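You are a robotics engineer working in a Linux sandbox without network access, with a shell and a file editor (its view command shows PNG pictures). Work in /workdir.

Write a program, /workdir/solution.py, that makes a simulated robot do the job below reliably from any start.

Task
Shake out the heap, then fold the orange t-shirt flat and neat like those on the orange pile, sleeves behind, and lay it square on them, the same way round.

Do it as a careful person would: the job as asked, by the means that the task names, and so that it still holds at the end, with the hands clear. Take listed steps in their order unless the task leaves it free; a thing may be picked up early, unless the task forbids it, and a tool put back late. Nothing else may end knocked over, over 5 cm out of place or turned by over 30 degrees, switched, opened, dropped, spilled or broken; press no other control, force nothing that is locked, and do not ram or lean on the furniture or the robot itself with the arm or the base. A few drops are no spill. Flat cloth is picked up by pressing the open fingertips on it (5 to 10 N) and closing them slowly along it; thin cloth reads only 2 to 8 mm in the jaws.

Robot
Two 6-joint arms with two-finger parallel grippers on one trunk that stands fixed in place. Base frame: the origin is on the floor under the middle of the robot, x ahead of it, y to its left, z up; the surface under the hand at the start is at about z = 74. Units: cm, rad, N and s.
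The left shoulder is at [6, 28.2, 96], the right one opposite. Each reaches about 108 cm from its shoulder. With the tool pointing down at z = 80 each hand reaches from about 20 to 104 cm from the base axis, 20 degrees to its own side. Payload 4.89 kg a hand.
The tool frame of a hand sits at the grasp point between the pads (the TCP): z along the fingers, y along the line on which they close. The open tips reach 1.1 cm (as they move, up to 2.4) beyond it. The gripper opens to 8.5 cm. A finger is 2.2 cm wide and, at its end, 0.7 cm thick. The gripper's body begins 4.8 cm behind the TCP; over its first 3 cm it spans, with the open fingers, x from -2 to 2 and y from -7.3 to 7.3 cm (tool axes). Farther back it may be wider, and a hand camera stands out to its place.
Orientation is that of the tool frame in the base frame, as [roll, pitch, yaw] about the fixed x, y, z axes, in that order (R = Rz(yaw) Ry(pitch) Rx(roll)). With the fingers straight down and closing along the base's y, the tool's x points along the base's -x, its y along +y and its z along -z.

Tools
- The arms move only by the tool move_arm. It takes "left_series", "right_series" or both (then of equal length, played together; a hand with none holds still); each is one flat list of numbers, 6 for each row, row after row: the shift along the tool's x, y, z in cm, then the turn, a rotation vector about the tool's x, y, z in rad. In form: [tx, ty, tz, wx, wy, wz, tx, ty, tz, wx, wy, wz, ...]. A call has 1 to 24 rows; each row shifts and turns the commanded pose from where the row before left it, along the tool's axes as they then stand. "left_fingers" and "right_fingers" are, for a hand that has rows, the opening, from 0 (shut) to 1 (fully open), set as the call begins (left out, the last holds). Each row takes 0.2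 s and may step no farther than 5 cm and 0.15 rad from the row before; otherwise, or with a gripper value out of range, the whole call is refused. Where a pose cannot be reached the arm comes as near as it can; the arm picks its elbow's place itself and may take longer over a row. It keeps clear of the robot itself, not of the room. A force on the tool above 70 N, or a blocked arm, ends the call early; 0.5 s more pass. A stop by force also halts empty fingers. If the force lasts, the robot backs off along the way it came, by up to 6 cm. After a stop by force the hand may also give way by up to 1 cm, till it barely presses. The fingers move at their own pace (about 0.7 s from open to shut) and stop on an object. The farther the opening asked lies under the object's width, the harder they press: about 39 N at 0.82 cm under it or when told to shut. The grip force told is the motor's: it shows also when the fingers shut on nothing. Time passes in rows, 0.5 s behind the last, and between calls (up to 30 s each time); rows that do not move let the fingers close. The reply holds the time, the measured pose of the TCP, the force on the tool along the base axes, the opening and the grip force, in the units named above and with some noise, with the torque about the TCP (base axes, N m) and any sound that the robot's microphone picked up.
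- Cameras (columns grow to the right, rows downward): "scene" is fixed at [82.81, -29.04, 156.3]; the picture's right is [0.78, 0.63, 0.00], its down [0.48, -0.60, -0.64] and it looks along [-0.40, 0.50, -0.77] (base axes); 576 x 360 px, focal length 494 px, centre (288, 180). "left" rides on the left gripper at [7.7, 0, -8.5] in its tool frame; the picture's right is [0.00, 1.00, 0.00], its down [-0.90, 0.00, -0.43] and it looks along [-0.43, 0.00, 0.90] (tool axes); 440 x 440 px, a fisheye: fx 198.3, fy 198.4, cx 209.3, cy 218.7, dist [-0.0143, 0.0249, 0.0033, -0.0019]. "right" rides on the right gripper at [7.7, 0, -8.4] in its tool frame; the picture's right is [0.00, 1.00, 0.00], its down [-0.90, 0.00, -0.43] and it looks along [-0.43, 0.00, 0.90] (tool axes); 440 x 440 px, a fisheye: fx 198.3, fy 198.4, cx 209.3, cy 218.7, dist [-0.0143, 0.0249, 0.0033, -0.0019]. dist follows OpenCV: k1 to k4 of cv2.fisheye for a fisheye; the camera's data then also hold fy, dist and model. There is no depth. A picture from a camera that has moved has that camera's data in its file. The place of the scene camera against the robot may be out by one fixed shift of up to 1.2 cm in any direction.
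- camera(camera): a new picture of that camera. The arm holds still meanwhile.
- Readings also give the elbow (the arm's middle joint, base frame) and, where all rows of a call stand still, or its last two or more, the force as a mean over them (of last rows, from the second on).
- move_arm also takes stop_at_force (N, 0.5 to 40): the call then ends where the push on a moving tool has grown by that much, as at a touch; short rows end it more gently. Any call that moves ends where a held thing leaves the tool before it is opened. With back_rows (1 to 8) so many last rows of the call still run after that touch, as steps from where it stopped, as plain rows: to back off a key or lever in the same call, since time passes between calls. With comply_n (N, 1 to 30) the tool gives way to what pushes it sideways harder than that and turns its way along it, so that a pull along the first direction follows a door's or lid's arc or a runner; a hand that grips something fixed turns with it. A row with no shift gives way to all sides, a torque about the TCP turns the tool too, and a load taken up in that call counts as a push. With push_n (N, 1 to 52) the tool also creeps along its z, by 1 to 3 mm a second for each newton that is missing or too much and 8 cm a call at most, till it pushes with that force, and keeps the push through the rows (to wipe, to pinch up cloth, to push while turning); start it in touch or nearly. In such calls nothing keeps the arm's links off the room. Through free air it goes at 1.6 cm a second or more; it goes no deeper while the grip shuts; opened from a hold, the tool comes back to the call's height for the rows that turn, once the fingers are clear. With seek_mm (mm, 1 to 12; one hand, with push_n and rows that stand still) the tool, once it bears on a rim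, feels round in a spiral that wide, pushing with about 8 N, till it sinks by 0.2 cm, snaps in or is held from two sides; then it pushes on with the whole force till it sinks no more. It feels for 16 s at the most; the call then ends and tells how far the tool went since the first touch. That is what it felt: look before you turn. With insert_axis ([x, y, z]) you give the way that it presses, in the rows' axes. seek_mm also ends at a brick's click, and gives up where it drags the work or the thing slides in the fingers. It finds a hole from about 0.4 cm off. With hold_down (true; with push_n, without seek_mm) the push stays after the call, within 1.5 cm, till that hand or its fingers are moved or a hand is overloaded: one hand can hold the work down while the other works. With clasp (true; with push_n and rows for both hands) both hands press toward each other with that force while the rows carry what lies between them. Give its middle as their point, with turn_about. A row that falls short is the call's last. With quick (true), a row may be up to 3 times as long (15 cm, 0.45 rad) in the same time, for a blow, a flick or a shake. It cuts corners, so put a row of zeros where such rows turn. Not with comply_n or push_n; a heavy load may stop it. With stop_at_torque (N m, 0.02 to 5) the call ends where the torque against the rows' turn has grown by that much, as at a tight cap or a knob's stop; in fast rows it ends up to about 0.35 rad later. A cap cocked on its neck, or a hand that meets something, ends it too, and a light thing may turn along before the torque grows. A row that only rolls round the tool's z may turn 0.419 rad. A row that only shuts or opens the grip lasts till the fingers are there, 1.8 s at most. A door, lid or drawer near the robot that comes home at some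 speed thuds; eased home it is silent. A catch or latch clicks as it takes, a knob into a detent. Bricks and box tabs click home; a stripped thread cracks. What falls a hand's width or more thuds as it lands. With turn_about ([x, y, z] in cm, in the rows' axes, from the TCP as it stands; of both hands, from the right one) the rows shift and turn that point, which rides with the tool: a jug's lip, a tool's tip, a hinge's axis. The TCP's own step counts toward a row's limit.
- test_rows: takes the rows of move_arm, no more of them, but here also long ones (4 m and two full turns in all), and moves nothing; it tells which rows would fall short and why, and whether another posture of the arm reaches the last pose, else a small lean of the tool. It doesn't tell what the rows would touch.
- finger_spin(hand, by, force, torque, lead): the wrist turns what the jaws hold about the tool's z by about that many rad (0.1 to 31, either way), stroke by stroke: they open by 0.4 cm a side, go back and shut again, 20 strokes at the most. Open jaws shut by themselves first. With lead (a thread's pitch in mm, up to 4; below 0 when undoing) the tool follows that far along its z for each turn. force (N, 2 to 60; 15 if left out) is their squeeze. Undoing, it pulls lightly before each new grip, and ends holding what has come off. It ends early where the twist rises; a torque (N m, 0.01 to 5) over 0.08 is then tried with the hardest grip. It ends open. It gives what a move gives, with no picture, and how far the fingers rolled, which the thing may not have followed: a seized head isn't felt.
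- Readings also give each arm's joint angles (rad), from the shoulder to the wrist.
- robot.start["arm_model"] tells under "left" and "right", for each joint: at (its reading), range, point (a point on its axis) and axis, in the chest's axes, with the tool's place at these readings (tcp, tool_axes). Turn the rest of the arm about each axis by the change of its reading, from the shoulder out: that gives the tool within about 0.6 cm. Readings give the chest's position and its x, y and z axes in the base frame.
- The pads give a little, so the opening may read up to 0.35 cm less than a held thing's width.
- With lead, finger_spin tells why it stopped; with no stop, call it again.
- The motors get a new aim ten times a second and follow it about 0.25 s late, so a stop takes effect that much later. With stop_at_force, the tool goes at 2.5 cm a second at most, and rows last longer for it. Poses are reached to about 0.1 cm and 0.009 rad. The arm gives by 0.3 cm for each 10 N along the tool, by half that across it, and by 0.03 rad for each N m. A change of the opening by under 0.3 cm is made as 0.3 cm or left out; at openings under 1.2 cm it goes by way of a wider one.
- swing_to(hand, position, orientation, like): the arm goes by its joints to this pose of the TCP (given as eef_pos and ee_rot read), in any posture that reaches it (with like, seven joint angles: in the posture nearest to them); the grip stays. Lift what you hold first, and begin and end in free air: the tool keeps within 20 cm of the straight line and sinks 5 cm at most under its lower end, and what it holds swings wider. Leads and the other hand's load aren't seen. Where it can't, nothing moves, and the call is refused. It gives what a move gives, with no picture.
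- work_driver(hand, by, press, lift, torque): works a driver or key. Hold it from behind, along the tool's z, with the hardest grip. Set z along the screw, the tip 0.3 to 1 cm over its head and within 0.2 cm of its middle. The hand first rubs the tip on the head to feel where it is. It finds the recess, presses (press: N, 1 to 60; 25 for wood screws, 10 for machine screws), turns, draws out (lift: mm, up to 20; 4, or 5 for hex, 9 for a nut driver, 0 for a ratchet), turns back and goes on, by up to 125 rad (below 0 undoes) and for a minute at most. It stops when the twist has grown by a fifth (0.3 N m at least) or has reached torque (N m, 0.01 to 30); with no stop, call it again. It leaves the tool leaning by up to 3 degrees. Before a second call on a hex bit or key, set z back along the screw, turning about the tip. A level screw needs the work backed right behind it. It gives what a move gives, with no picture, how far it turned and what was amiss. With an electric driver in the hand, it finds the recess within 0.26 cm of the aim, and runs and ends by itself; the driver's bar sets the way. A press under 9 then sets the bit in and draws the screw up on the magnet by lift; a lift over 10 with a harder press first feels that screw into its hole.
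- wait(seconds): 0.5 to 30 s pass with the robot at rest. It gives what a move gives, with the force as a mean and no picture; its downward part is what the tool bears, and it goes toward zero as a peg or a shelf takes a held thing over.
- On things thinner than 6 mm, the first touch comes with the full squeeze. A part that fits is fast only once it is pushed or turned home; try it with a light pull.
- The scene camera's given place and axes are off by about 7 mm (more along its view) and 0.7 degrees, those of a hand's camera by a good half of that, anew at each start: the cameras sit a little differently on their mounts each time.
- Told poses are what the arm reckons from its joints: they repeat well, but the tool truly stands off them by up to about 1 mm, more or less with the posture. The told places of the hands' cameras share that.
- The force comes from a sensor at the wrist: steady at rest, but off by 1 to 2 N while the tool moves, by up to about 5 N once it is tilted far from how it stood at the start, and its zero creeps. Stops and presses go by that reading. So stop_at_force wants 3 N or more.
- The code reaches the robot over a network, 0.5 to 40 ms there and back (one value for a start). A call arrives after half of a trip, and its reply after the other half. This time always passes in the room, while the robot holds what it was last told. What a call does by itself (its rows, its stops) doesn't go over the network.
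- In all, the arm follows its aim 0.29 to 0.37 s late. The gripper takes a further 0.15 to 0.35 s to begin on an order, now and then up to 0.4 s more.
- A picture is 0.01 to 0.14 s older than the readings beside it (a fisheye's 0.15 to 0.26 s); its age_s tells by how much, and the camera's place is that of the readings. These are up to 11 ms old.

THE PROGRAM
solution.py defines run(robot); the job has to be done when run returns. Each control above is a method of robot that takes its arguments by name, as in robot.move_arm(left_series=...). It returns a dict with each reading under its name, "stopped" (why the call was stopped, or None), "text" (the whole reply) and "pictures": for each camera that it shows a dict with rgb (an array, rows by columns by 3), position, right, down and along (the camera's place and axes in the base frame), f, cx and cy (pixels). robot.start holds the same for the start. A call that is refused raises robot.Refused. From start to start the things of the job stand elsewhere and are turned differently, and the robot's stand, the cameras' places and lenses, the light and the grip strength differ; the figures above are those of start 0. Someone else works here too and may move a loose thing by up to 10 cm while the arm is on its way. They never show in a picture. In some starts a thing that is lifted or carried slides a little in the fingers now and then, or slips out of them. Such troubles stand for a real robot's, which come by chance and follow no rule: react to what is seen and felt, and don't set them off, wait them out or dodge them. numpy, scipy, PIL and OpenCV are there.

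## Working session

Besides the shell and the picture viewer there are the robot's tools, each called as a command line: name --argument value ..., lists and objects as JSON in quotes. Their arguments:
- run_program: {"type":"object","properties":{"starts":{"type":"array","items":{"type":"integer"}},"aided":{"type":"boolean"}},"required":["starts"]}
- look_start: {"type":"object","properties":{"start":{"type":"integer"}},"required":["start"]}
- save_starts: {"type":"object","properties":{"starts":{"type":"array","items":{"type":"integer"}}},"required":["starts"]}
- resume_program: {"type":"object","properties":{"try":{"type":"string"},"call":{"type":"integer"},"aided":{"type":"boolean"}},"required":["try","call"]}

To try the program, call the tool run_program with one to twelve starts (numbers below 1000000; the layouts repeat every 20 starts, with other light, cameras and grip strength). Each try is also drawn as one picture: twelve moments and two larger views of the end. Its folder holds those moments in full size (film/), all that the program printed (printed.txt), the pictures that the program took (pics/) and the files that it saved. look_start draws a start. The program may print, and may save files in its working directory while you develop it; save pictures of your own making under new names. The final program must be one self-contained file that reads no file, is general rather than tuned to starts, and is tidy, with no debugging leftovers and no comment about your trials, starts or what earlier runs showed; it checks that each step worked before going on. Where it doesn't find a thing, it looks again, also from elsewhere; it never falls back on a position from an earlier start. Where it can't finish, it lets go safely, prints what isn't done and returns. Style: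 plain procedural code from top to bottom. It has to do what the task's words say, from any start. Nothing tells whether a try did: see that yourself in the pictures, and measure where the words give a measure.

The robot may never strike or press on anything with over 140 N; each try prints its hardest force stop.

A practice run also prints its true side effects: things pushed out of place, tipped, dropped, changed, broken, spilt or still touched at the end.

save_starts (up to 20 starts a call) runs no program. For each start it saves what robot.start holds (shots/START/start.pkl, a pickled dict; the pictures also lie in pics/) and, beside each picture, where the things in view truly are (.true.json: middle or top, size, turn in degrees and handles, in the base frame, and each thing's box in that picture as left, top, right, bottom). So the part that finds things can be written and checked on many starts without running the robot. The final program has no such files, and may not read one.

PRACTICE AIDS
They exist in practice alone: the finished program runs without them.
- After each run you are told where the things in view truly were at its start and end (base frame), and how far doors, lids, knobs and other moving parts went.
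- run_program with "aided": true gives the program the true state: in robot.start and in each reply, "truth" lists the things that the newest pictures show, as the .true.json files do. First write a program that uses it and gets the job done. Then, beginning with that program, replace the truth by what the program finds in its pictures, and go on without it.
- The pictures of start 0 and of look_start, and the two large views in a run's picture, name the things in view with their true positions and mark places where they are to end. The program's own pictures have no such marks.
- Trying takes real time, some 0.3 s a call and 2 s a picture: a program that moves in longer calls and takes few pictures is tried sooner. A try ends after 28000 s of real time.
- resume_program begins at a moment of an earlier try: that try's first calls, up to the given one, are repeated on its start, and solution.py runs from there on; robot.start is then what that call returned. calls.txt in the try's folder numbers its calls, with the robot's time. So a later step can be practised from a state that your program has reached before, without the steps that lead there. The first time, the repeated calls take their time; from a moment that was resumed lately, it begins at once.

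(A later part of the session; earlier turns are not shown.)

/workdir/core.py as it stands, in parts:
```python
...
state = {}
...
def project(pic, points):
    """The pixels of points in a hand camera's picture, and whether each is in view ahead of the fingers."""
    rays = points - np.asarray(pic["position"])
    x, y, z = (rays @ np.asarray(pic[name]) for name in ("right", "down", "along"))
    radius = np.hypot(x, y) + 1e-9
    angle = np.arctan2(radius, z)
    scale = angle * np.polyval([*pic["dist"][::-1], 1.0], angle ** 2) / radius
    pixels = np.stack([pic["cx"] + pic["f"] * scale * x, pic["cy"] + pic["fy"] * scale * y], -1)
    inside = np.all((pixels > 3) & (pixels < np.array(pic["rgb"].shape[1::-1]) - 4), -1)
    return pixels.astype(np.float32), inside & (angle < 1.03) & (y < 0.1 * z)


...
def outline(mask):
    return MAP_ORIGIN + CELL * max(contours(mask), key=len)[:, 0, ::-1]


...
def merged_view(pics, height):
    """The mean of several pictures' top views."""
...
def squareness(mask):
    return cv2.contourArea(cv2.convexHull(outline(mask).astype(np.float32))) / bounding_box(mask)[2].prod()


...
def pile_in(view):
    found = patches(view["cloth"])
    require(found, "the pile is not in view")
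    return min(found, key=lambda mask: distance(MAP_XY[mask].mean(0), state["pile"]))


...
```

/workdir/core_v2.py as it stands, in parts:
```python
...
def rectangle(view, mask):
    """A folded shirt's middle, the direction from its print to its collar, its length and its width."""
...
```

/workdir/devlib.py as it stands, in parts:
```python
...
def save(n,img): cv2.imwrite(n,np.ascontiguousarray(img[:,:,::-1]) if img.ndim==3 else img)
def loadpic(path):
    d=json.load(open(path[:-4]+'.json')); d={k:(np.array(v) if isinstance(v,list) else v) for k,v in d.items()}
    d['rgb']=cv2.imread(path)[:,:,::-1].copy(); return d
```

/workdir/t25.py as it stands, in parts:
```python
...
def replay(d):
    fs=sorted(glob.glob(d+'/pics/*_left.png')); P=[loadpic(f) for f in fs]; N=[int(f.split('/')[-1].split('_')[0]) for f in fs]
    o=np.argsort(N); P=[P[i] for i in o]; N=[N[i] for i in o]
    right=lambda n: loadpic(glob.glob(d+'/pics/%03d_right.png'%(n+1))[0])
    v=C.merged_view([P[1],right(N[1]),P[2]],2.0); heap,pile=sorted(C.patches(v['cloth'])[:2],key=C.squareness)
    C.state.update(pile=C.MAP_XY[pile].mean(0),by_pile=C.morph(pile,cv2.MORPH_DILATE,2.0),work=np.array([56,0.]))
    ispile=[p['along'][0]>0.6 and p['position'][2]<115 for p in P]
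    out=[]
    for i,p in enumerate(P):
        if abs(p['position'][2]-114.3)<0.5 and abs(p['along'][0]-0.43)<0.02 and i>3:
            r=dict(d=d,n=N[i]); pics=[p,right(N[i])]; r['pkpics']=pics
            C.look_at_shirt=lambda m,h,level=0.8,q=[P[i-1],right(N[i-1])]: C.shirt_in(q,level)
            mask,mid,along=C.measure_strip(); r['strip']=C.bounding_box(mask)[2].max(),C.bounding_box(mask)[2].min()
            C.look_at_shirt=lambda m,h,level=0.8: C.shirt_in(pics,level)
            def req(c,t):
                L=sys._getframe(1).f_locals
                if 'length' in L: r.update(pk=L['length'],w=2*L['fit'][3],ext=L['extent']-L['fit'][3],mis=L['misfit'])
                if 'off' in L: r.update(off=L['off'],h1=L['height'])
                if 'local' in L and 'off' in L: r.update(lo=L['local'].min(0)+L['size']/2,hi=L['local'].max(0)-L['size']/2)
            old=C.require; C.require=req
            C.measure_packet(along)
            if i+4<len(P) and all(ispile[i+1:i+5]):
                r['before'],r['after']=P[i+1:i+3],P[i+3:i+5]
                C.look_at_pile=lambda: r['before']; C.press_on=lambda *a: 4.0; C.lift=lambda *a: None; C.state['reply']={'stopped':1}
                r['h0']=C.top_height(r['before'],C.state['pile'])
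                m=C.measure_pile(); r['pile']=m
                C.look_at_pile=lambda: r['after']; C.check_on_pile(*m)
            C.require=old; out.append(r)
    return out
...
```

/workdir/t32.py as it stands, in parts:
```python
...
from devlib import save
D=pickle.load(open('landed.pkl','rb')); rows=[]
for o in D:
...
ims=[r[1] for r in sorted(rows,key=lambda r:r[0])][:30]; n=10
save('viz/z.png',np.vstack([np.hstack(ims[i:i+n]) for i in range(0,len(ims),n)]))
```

```bash
cd /workdir && cp core.py core_v8.py && cat > t33.py <<'E'
"""top views of every landing that got as far as the last check (pictures only)"""
import sys,glob,cv2,pickle,numpy as np,core as C
from devlib import loadpic,save
from land import landings
PILE={}
for o in pickle.load(open('landed.pkl','rb')): PILE[int(o['name'].split('_')[1].split('#')[0])%20]=(o['L']['c'],o['L']['A'])
ims=[]
for d in sys.argv[1:]:
    s=int(d.split('start')[-1]); c,A=PILE[s%20]
    fs=sorted(glob.glob(d+'/pics/*_left.png'),key=lambda f:int(f.split('/')[-1].split('_')[0])); P=[loadpic(f) for f in fs]
    for p in P:
        if not (p['along'][0]<-0.2 and p['position'][0]>70): continue
        C.state['pile']=c; m=C.pile_in(C.merged_view([p],5.1)); loc=(C.outline(m)-c)@A.T
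        g=1/12; U,V=np.meshgrid(np.arange(14.5,-14.5,-g),np.arange(12,-12,-g),indexing='ij'); xy=c+U[...,None]*A[0]+V[...,None]*A[1]
        im=cv2.remap(p['rgb'],C.project(p,np.dstack([xy,np.full(U.shape,80.)]))[0],None,cv2.INTER_CUBIC); im=(255*(im/255.)**0.75).astype(np.uint8)
        cv2.rectangle(im,(int((12-9.45)/g),int((14.5-11.45)/g)),(int((12+9.45)/g),int((14.5+11.45)/g)),(0,255,255),1)
        cv2.putText(im,'%d%s sq %.3f  %.1f x %.1f'%(s,'' if p is P[-1] else ' rej',C.squareness(m),*np.ptp(loc,axis=0)),(2,14),0,0.5,(0,255,0) if p is P[-1] else (0,0,255),1); ims.append(im)
n=5
while len(ims)%n: ims.append(ims[0]*0)
save('viz/z.png',np.vstack([np.hstack(ims[i:i+n]) for i in range(0,len(ims),n)]))
E
python3 t33.py runs/045_start*; cat runs/045_start133/printed.txt | cut -c1-110 | head -16
```

```text
Setback: a move ended early (stopped in row 1 (right hand): the held thing left the tool; the commanded pose i
Setback: a move ended early (stopped in row 6 (left hand): the held thing left the tool; the commanded pose is
Setback: a move ended early (stopped in row 5 (left hand): the held thing left the tool; the commanded pose is
Setback: a move ended early (stopped in row 9 (left hand): the held thing left the tool; the commanded pose is
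Setback: a move ended early (stopped in row 11 (left hand): the held thing left the tool; the commanded pose i
Setback: a move ended early (stopped in row 10 (left hand): the held thing left the tool; the commanded pose i
Setback: a move ended early (stopped in row 10 (left hand): the held thing left the tool; the commanded pose i
Setback: a move ended early (stopped in row 8 (left hand): the held thing left the tool; the commanded pose is
Setback: a move ended early (stopped in row 10 (left hand): the held thing left the tool; the commanded pose i
Setback: a move ended early (stopped in row 10 (left hand): the held thing left the tool; the commanded pose i
Setback: a move ended early (stopped in row 10 (right hand): the held thing left the tool; the commanded pose 
Setback: a move ended early (stopped in row 11 (right hand): the held thing left the tool; the commanded pose 
Setback: a move ended early (stopped in row 11 (right hand): the held thing left the tool; the commanded pose 
Setback: a move ended early (stopped in row 11 (right hand): the held thing left the tool; the commanded pose 
Setback: a move ended early (stopped in row 10 (right hand): the held thing left the tool; the commanded pose 
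Setback: a move ended early (stopped in row 9 (left hand): the held thing left the tool; the commanded pose is
```

View /workdir/viz/z.png

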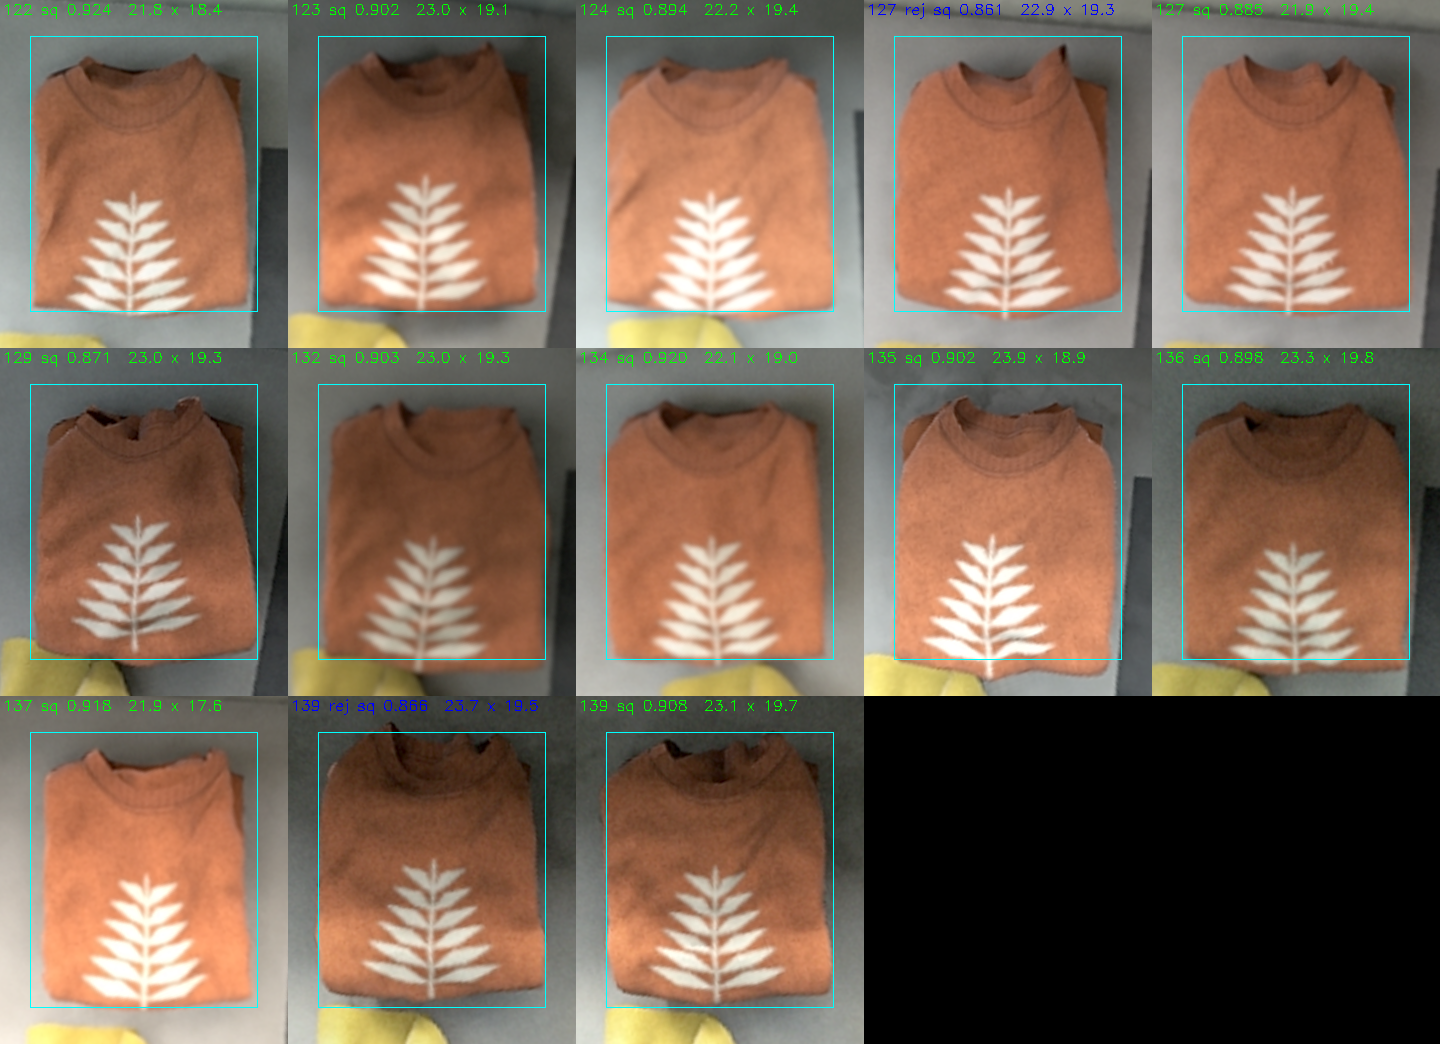

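```bash
cd /workdir; cmp solution.py core_v8.py && echo same; wc -l solution.py; cat runs/045_start133/printed.txt | head -80; wc -l runs/045_start133/calls.txt; ls runs/045_start133
```

```text
same
974 solution.py
Setback: a move ended early (stopped in row 1 (right hand): the held thing left the tool; the commanded pose is now the measured one).
Setback: a move ended early (stopped in row 6 (left hand): the held thing left the tool; the commanded pose is now the measured one).
Setback: a move ended early (stopped in row 5 (left hand): the held thing left the tool; the commanded pose is now the measured one).
Setback: a move ended early (stopped in row 9 (left hand): the held thing left the tool; the commanded pose is now the measured one).
Setback: a move ended early (stopped in row 11 (left hand): the held thing left the tool; the commanded pose is now the measured one).
Setback: a move ended early (stopped in row 10 (left hand): the held thing left the tool; the commanded pose is now the measured one).
Setback: a move ended early (stopped in row 10 (left hand): the held thing left the tool; the commanded pose is now the measured one).
Setback: a move ended early (stopped in row 8 (left hand): the held thing left the tool; the commanded pose is now the measured one).
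Setback: a move ended early (stopped in row 10 (left hand): the held thing left the tool; the commanded pose is now the measured one).
Setback: a move ended early (stopped in row 10 (left hand): the held thing left the tool; the commanded pose is now the measured one).
Setback: a move ended early (stopped in row 10 (right hand): the held thing left the tool; the commanded pose is now the measured one).
Setback: a move ended early (stopped in row 11 (right hand): the held thing left the tool; the commanded pose is now the measured one).
Setback: a move ended early (stopped in row 11 (right hand): the held thing left the tool; the commanded pose is now the measured one).
Setback: a move ended early (stopped in row 11 (right hand): the held thing left the tool; the commanded pose is now the measured one).
Setback: a move ended early (stopped in row 10 (right hand): the held thing left the tool; the commanded pose is now the measured one).
Setback: a move ended early (stopped in row 9 (left hand): the held thing left the tool; the commanded pose is now the measured one).
Setback: a move ended early (stopped in row 10 (left hand): the force on the tool passed its limit at 72 N (the readings are from after the stop); the commanded pose is now the measured one).
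Setback: a move ended early (stopped in row 9 (left hand): the held thing left the tool; the commanded pose is now the measured one).
Setback: a move ended early (stopped in row 10 (right hand): the held thing left the tool; the commanded pose is now the measured one).
Setback: a move ended early (stopped in row 11 (right hand): the held thing left the tool; the commanded pose is now the measured one).
Setback: a move ended early (stopped in row 10 (right hand): the held thing left the tool; the commanded pose is now the measured one).
Setback: a move ended early (stopped in row 12 (left hand): the held thing left the tool; the commanded pose is now the measured one).
Setback: a move ended early (stopped in row 9 (right hand): the held thing left the tool; the commanded pose is now the measured one).
Setback: a move ended early (stopped in row 12 (left hand): the held thing left the tool; the commanded pose is now the measured one).
Setback: a move ended early (stopped in row 8 (right hand): the held thing left the tool; the commanded pose is now the measured one).
Setback: a move ended early (stopped in row 9 (right hand): the held thing left the tool; the commanded pose is now the measured one).
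Setback: a move ended early (stopped in row 10 (right hand): the held thing left the tool; the commanded pose is now the measured one).
Setback: a move ended early (stopped in row 8 (right hand): the held thing left the tool; the commanded pose is now the measured one).
Setback: a move ended early (stopped in row 11 (right hand): the held thing left the tool; the commanded pose is now the measured one).
Setback: a move ended early (stopped in row 12 (right hand): the held thing left the tool; the commanded pose is now the measured one).
Not done: the shirt is not shaken out, folded or laid on the pile.
644 runs/045_start133/calls.txt
calls.txt
film
film.png
pics
printed.txt
solution.py
```

```bash
cd /workdir; sed -n 1,420p solution.py
```

```text
"""Shake out a heaped orange t-shirt, fold it and lay it on the pile of folded ones.

The shirt is shaken and drawn over the table until it lies flat and face up. It is hung from
one fold line and laid face down, the other side and then the hem are turned over, and the
packet is drawn onto the pile. The hand cameras check each step; after a setback the shirt is
shaken out anew, and the next attempt allows for the misses that were measured.
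"""
from contextlib import suppress
from itertools import combinations

import cv2
import numpy as np
from scipy.ndimage import map_coordinates
from scipy.optimize import least_squares
from scipy.spatial.transform import Rotation

HANDS = ("left", "right")
SIDE = {"left": 1, "right": -1}
SHOULDER = {"left": np.array([6.0, 28.2]), "right": np.array([6.0, -28.2])}
REACH_CENTRE = {"left": np.array([6.0, 41.5]), "right": np.array([6.0, -41.5])}
REACH = 88.0
TABLE = 74.0
FULL_GAP, CLOTH_GAP, ONE_LAYER_GAP, EMPTY_GAP = 8.5, 2.0, 0.265, 0.08
TIME_LIMIT, MOST_SETBACKS, MOST_LIFTS = 2400.0, 30, 5

# The top-down map of the table: its first cell, its cell size and its cells' places.
MAP_ORIGIN = np.array([12.0, -55.0])
CELL = 0.25
MAP_XY = MAP_ORIGIN + CELL * np.stack(np.mgrid[0:400, 0:520], -1)

# The spread-out shirt, measured from the middle of its hem: toward the neck, and sideways.
HALF_WIDTH = 15.7
NECK = np.array([[41.3, 0.0]] + [[u, side * v] for side in (-1, 1)
                                 for u, v in ((41.4, 2.0), (41.9, 3.7), (42.5, 5.0), (41.5, 6.3), (40.6, 7.5))])
# The folds: the first one's distances from the middle line, the folded widths and the folded length.
HEM_FOLD, SHOULDER_FOLD = 9.9, 10.5
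HEM_WIDTH, SHOULDER_WIDTH = 18.2, 19.6
PACKET_LENGTH = 21.2
# Where the print's tip lies against the pile's when the edges meet: toward the collar, and sideways.
PRINT_OFFSET = np.array([1.2, 0.0])

state = {}


class Setback(Exception):
    """A step did not work out."""


def require(condition, trouble):
    if not condition:
        raise Setback(trouble)


# ---------------------------------------------------------------- geometry

def unit(v):
    return np.asarray(v, float) / (np.linalg.norm(v) + 1e-9)


def distance(a, b):
    return np.linalg.norm(np.subtract(a, b), axis=-1)


def across(v):
    """The level direction a quarter turn to the left of v."""
    return np.array([-v[1], v[0]])


def axes_of(along):
    return np.array([along, across(along)])


def heading(v):
    return np.degrees(np.arctan2(v[1], v[0]))


def direction(degrees):
    return np.array([np.cos(np.radians(degrees)), np.sin(np.radians(degrees))])


def at_height(xy, height):
    return np.array([xy[0], xy[1], TABLE + height])


def tool_down(yaw=0.0, lean=(0.0, 0.0)):
    """Fingers down and turned by yaw; then pointed toward the level vector lean, by its length in degrees."""
    tilt = Rotation.from_rotvec(np.radians([lean[1], -lean[0], 0.0]))
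    return (tilt * Rotation.from_euler("z", yaw, degrees=True)).as_matrix() @ np.diag([-1.0, 1.0, -1.0])


def tip_reach(gap):
    """How far the fingertips stand beyond the TCP at this opening."""
    return np.sqrt(5.715 ** 2 - (gap / 2 - 0.55) ** 2) - 3.29


def tips_at(xy, height, axes, gap=0.0):
    """The pose with the fingertips' middle over xy and their lowest corner at this height over the table."""
    drop = 1.1 * abs(axes[2, 0]) + (gap / 2 + 0.7) * abs(axes[2, 1])
    return at_height(xy, height + drop) - tip_reach(gap) * axes[:, 2], axes


def reach_lean(hand, xy, height):
    """The forward lean of the fingers that lets the arm reach a far or high place."""
    strain = max(1.2 * (xy[0] - 74), 2.4 * (distance(xy, REACH_CENTRE[hand]) - 79))
    return np.array([np.clip(strain + 0.45 * height, 0, 28), 0.0])


# ---------------------------------------------------------------- motion

def reading(hand, name):
    return np.array(state["reply"][f"{hand}_{name}"], float)


def measured_pose(hand):
    return reading(hand, "eef_pos"), Rotation.from_euler("xyz", reading(hand, "ee_rot")).as_matrix()


def play(tracks, gaps=None, **options):
    """Send each hand through its list of poses, one pose a row."""
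    robot, aim = state["robot"], state["aim"]
    for first in range(0, len(next(iter(tracks.values()))), 24):
        call, ends = dict(options), {}
        for hand, track in tracks.items():
            poses = [aim[hand], *track[first:first + 24]]
            call[f"{hand}_series"] = [
                float(v) for (place, axes), (next_place, next_axes) in zip(poses, poses[1:])
                for v in (*(axes.T @ (next_place - place)), *Rotation.from_matrix(axes.T @ next_axes).as_rotvec())]
            if gaps and hand in gaps:
                call[f"{hand}_fingers"] = float(gaps[hand] / FULL_GAP)
            ends[hand] = poses[-1]
        try:
            state["reply"] = robot.move_arm(**call)
        except robot.Refused as refusal:
            raise Setback(f"a move was refused ({refusal})")
        stopped = state["reply"]["stopped"]
        short = "out of reach" in state["reply"]["text"] and any(
            distance(reading(hand, "eef_pos"), ends[hand][0]) > 0.6 for hand in tracks)
        aim.update({hand: measured_pose(hand) for hand in tracks} if stopped or short or "push_n" in options else ends)
        if stopped and "stop_at_force" in options:
            return
        require(not stopped and not short, f"a move ended early ({stopped or 'out of reach'})")


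def pose_numbers(hand, pose):
    """A pose as place, yaw and lean, with the yaw in the range that this hand's wrist covers."""
    place, axes = pose
    lean = unit(axes[:2, 2]) * np.degrees(np.arccos(np.clip(-axes[2, 2], -1, 1)))
    yaw = heading(-(tool_down() @ tool_down(0, lean).T @ axes)[:2, 0])
    return np.array([*place, (yaw + 35 * SIDE[hand] + 180) % 360 - 180 - 35 * SIDE[hand], *lean])


def move(ways, gaps=None, step=4.5, **options):
    """Move the hands together in straight lines through their poses, step cm a row at most."""
    turn = min(24, 2.2 * step) if step > 5 else 8
    if step > 5:
        options["quick"] = True
    stops = {hand: [pose_numbers(hand, pose) for pose in [state["aim"][hand], *way]] for hand, way in ways.items()}
    legs = np.diff(list(stops.values()), axis=1)
    swing = np.linalg.norm(legs[..., 4:], axis=-1)
    sizes = np.maximum(np.linalg.norm(legs[..., :3], axis=-1) / step,
                       np.hypot(abs(legs[..., 3]) + 0.6 * swing, swing) / turn)
    counts = np.maximum(np.ceil(sizes.max(0)), 1).astype(int)
    play({hand: [(row[:3], tool_down(row[3], row[4:])) for start, end, count in zip(stop, stop[1:], counts)
                 for row in np.linspace(start, end, count + 1)[1:]] for hand, stop in stops.items()}, gaps, **options)


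def travel(poses, gaps=None):
    """Take both hands through free air to their poses, keeping them apart on the way."""
    ways = {hand: [] for hand in HANDS}
    for pair in (state["aim"], poses):
        apart = (pair["left"][0] - pair["right"][0])[:2]
        lacking = 26 - np.linalg.norm(apart)
        if lacking > 2:
            for hand in HANDS:
                ways[hand].append((pair[hand][0] + (*(SIDE[hand] * lacking / 2 * unit(apart)), 3), pair[hand][1]))
    move({hand: ways[hand] + [poses[hand]] for hand in HANDS}, gaps, step=9)


def shifted(hand, shift):
    place, axes = state["aim"][hand]
    return place + shift, axes


def parked(hand):
    """A pose high on the hand's own side, out of the other one's way."""
    return at_height((50, state["work"][1] + 42 * SIDE[hand]), 40), tool_down()


def other(hand):
    return HANDS[hand == "left"]


def set_fingers(hands, gap, **options):
    play({hand: [state["aim"][hand]] for hand in hands}, {hand: gap for hand in hands}, **options)


def holding(hand):
    return EMPTY_GAP < reading(hand, "finger_gap") < CLOTH_GAP


def check_hold(hands):
    for hand in hands:
        require(holding(hand), f"the {hand} hand holds no cloth")


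def pinch(grips, gap, least=EMPTY_GAP):
    """Press the open fingertips on the cloth and close them along it.

    Each hand's grip is a place, the tool's axes and a step into the cloth; a hand that reads
    less than least tries once more, that much farther in.
    """
    travel({hand: tips_at(xy, 12, axes, gap) for hand, (xy, axes, _) in grips.items()}, {hand: gap for hand in grips})
    for second_try in (False, True):
        move({hand: [tips_at(xy, height, axes, gap) for height in (1.8, 0.4)] for hand, (xy, axes, _) in grips.items()})
        set_fingers(grips, 0, push_n=6)
        grips = {hand: (xy + deeper, axes, deeper) for hand, (xy, axes, deeper) in grips.items()
                 if reading(hand, "finger_gap") < least}
        if second_try or not grips:
            break
        gap += 1
        set_fingers(grips, gap)
        move({hand: [shifted(hand, (0, 0, 3))] for hand in grips})
    check_hold(HANDS)


def press_on(hand, xy, axes, top, bottom, force):
    """Lower the open fingertips between two heights till they press. Returns the height at which they end."""
    move({hand: [tips_at(xy, height, axes, FULL_GAP) for height in (top + 5, top)]}, {hand: FULL_GAP})
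    move({hand: [tips_at(xy, bottom, axes, FULL_GAP)]}, stop_at_force=force)
    return reading(hand, "eef_pos")[2] - tips_at(xy, 0, axes, FULL_GAP)[0][2]


def lift(hand, rise):
    move({hand: [shifted(hand, (0, 0, rise))]})


# ---------------------------------------------------------------- vision

def picture(camera):
    return state["robot"].camera(camera=camera)["pictures"][camera]


def project(pic, points):
    """The pixels of points in a hand camera's picture, and whether each is in view ahead of the fingers."""
    rays = points - np.asarray(pic["position"])
    x, y, z = (rays @ np.asarray(pic[name]) for name in ("right", "down", "along"))
    radius = np.hypot(x, y) + 1e-9
    angle = np.arctan2(radius, z)
    scale = angle * np.polyval([*pic["dist"][::-1], 1.0], angle ** 2) / radius
    pixels = np.stack([pic["cx"] + pic["f"] * scale * x, pic["cy"] + pic["fy"] * scale * y], -1)
    inside = np.all((pixels > 3) & (pixels < np.array(pic["rgb"].shape[1::-1]) - 4), -1)
    return pixels.astype(np.float32), inside & (angle < 1.03) & (y < 0.1 * z)


def level_points(xy, height):
    return np.dstack([xy, np.full(xy.shape[:2], TABLE + height)])


def disc(radius):
    size = 2 * int(round(radius / CELL)) + 1
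    return cv2.getStructuringElement(cv2.MORPH_ELLIPSE, (size, size))


def morph(mask, operation, radius):
    return cv2.morphologyEx(mask.astype(np.uint8), operation, disc(radius)) > 0


def depth_inside(mask):
    """Each cell's distance from the mask's outline in cm, negative outside."""
    inner, outer = (cv2.distanceTransform(m.astype(np.uint8), cv2.DIST_L2, 5) for m in (mask, ~mask))
    return CELL * np.where(mask, inner - 0.5, 0.5 - outer)


def contours(mask):
    return cv2.findContours(mask.astype(np.uint8), cv2.RETR_EXTERNAL, cv2.CHAIN_APPROX_NONE)[0]


def filled(shapes):
    return cv2.drawContours(np.zeros(MAP_XY.shape[:2], np.uint8), shapes, -1, 1, cv2.FILLED) > 0


def outline(mask):
    return MAP_ORIGIN + CELL * max(contours(mask), key=len)[:, 0, ::-1]


def sample(layer, xy):
    """A map layer's values at these places."""
    cells = (np.asarray(xy) - MAP_ORIGIN) / CELL
    return map_coordinates(layer, cells.reshape(-1, 2).T, float, order=1, mode="nearest").reshape(cells.shape[:-1])


def top_view(pic, height):
    """What a picture shows on the level at this height over the table, as map layers."""
    pixels, seen = project(pic, level_points(MAP_XY, height))
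    rgb = cv2.remap(cv2.GaussianBlur(pic["rgb"], (0, 0), 0.6).astype(np.float32), pixels, None, cv2.INTER_LINEAR) + 2
    red, yellow = np.log(rgb[..., 0] / rgb[..., 1]), np.log(rgb[..., 1] / rgb[..., 2])
    grey = seen & (abs(red) < 0.15) & (abs(yellow) < 0.2) & (rgb[..., 1] > 50) & (rgb.max(-1) < 245)
    if grey.any():
        red, yellow = red - np.median(red[grey]), yellow - np.median(yellow[grey])
    orange = seen & (red > np.where(rgb[..., 0] > 240, 0.2, 0.33)) & (red > 0.75 * yellow) & (yellow > 0.12)
    orange = morph(orange, cv2.MORPH_OPEN, 0.25)
    cloth = filled(contours(morph(orange, cv2.MORPH_CLOSE, 1.0)))
    pale = seen & ~orange
    if orange.any():
        pale &= rgb[..., 1] > 1.35 * np.median(rgb[..., 1][orange])
    warmth = red + yellow
    coloured = morph(seen & ((warmth > 0.19) | (warmth < -0.4)) & (rgb.max(-1) > 25), cv2.MORPH_OPEN, 0.75)
    return {"seen": seen, "depth": depth_inside(cloth), "pale": pale, "coloured": coloured}


def merged_view(pics, height):
    """The mean of several pictures' top views."""
    views = [top_view(pic, height) for pic in pics]
    seen = np.any([view["seen"] for view in views], 0)
    return {"seen": seen,
            "cloth": sum(np.clip(view["depth"], -3, 3) * view["seen"] for view in views) > 0,
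            "pale": np.any([view["pale"] for view in views], 0),
            "coloured": seen & np.all([view["coloured"] | ~view["seen"] for view in views], 0)}


def patches(cloth):
    """The separate pieces of a mask of cloth, largest first."""
    found = sorted(contours(cloth), key=cv2.contourArea, reverse=True)
    return [filled([contour]) for contour in found if cv2.contourArea(contour) * CELL ** 2 > 80]


def bounding_box(mask):
    """The middle, the two axes and the two sizes of the smallest rectangle round a mask."""
    middle, size, turn = cv2.minAreaRect(outline(mask).astype(np.float32))
    return np.array(middle), axes_of(direction(turn)), np.array(size) + CELL


def squareness(mask):
    return cv2.contourArea(cv2.convexHull(outline(mask).astype(np.float32))) / bounding_box(mask)[2].prod()


def cloth_share(mask):
    """The share of each cell's surroundings that is cloth."""
    kernel = disc(4.5).astype(np.float32)
    return cv2.filter2D(mask.astype(np.float32), -1, kernel / kernel.sum())


def corners(mask):
    """The places where the outline juts out, each with its share of cloth."""
    edge = outline(mask)
    share = sample(cloth_share(mask), edge)
    found = []
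    for i in np.argsort(share):
        sharpest = share[i] <= share[distance(edge, edge[i]) < 3.5].min()
        if share[i] < 0.44 and sharpest and all(distance(edge[i], p) > 3.5 for p, _ in found):
            found.append((edge[i], share[i]))
    return found


def grip_point(mask, corner, radius=2.8):
    """A place just inside a corner of the cloth."""
    return MAP_XY[mask & (distance(MAP_XY, corner) < radius)].mean(0)


def print_places(view, mask):
    """The places at which the pale print shows on a piece of cloth."""
    hull = filled([cv2.convexHull(max(contours(mask), key=len))])
    pale = view["pale"] & morph(hull, cv2.MORPH_ERODE, 1.0)
    groups = contours(morph(pale, cv2.MORPH_DILATE, 0.75))
    return MAP_XY[pale & filled(sorted(groups, key=cv2.contourArea)[-1:])]


def fit_outline(mask, shape, guesses):
    """The numbers for which the places shape(numbers) lie best on the outline, and their mean misfit."""
    depth = depth_inside(mask)
    fits = [least_squares(lambda p: sample(depth, shape(p)), guess, loss="soft_l1", f_scale=0.3) for guess in guesses]
    best = min(fits, key=lambda fit: fit.cost)
    return best.x, abs(best.fun).mean()


def fit_neck(mask, hem, axes, offset):
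    """How far the neck lies from its place on a flat shirt, along and across; and the misfit."""
    return fit_outline(mask, lambda p: hem + (NECK + p) @ axes, [[0.1, offset + v] for v in (-2.3, 0.1, 2.3)])


def top_height(pics, place):
    """The height over the table at which two pictures agree best round a place."""
    spots = place + np.stack(np.mgrid[-8:8:0.25, -6:6:0.25], -1)

    def likeness(height):
        shots = [cv2.remap(pic["rgb"][..., 1].astype(np.float32), project(pic, level_points(spots, height))[0],
                           None, cv2.INTER_LINEAR).ravel() for pic in pics]
        return np.corrcoef(*shots)[0, 1]

    return max(np.arange(1.0, 14.0, 0.2), key=likeness)


# ---------------------------------------------------------------- looking round

def look_down(middle, height, spread=13.0):
    """Hold both hands over a place, fingers open, and take their pictures."""
    travel({hand: (at_height(np.add(middle, (8.5, SIDE[hand] * spread)), height), tool_down()) for hand in HANDS},
           {hand: FULL_GAP for hand in HANDS})
    move({hand: [state["aim"][hand]] for hand in HANDS})
    return [picture(hand) for hand in HANDS]


def surveys():
    """Sets of pictures of the whole table, from one place after another."""
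    for middle, height, spread in (((56, 3), 44, 18), ((62, 8), 40, 26), ((50, 0), 50, 14)):
        pics = look_down(middle, height, spread)
        move({"left": [(state["aim"]["left"][0], tool_down(0, (16, 0)))]}, step=10)
        yield pics + [picture("left")]


def find_work_place(room):
    """The middle of the roomiest bare stretch of table that both arms reach well."""
    middles = np.array([[x, y] for x in np.arange(54.0, 61.0) for y in np.arange(-12.0, 15.0)])
    spine = np.array([[x, 0] for x in np.arange(-4.0, 19.0, 2)])
    clearance = sample(room, middles[:, None] + spine).min(1)
    return middles[np.argmax(clearance - 0.02 * abs(middles[:, 1]) - 0.05 * abs(middles[:, 0] - 56))]


def look_at_table():
    """Find the heap, the pile and a place to work. Returns the view and the heap's mask."""
```

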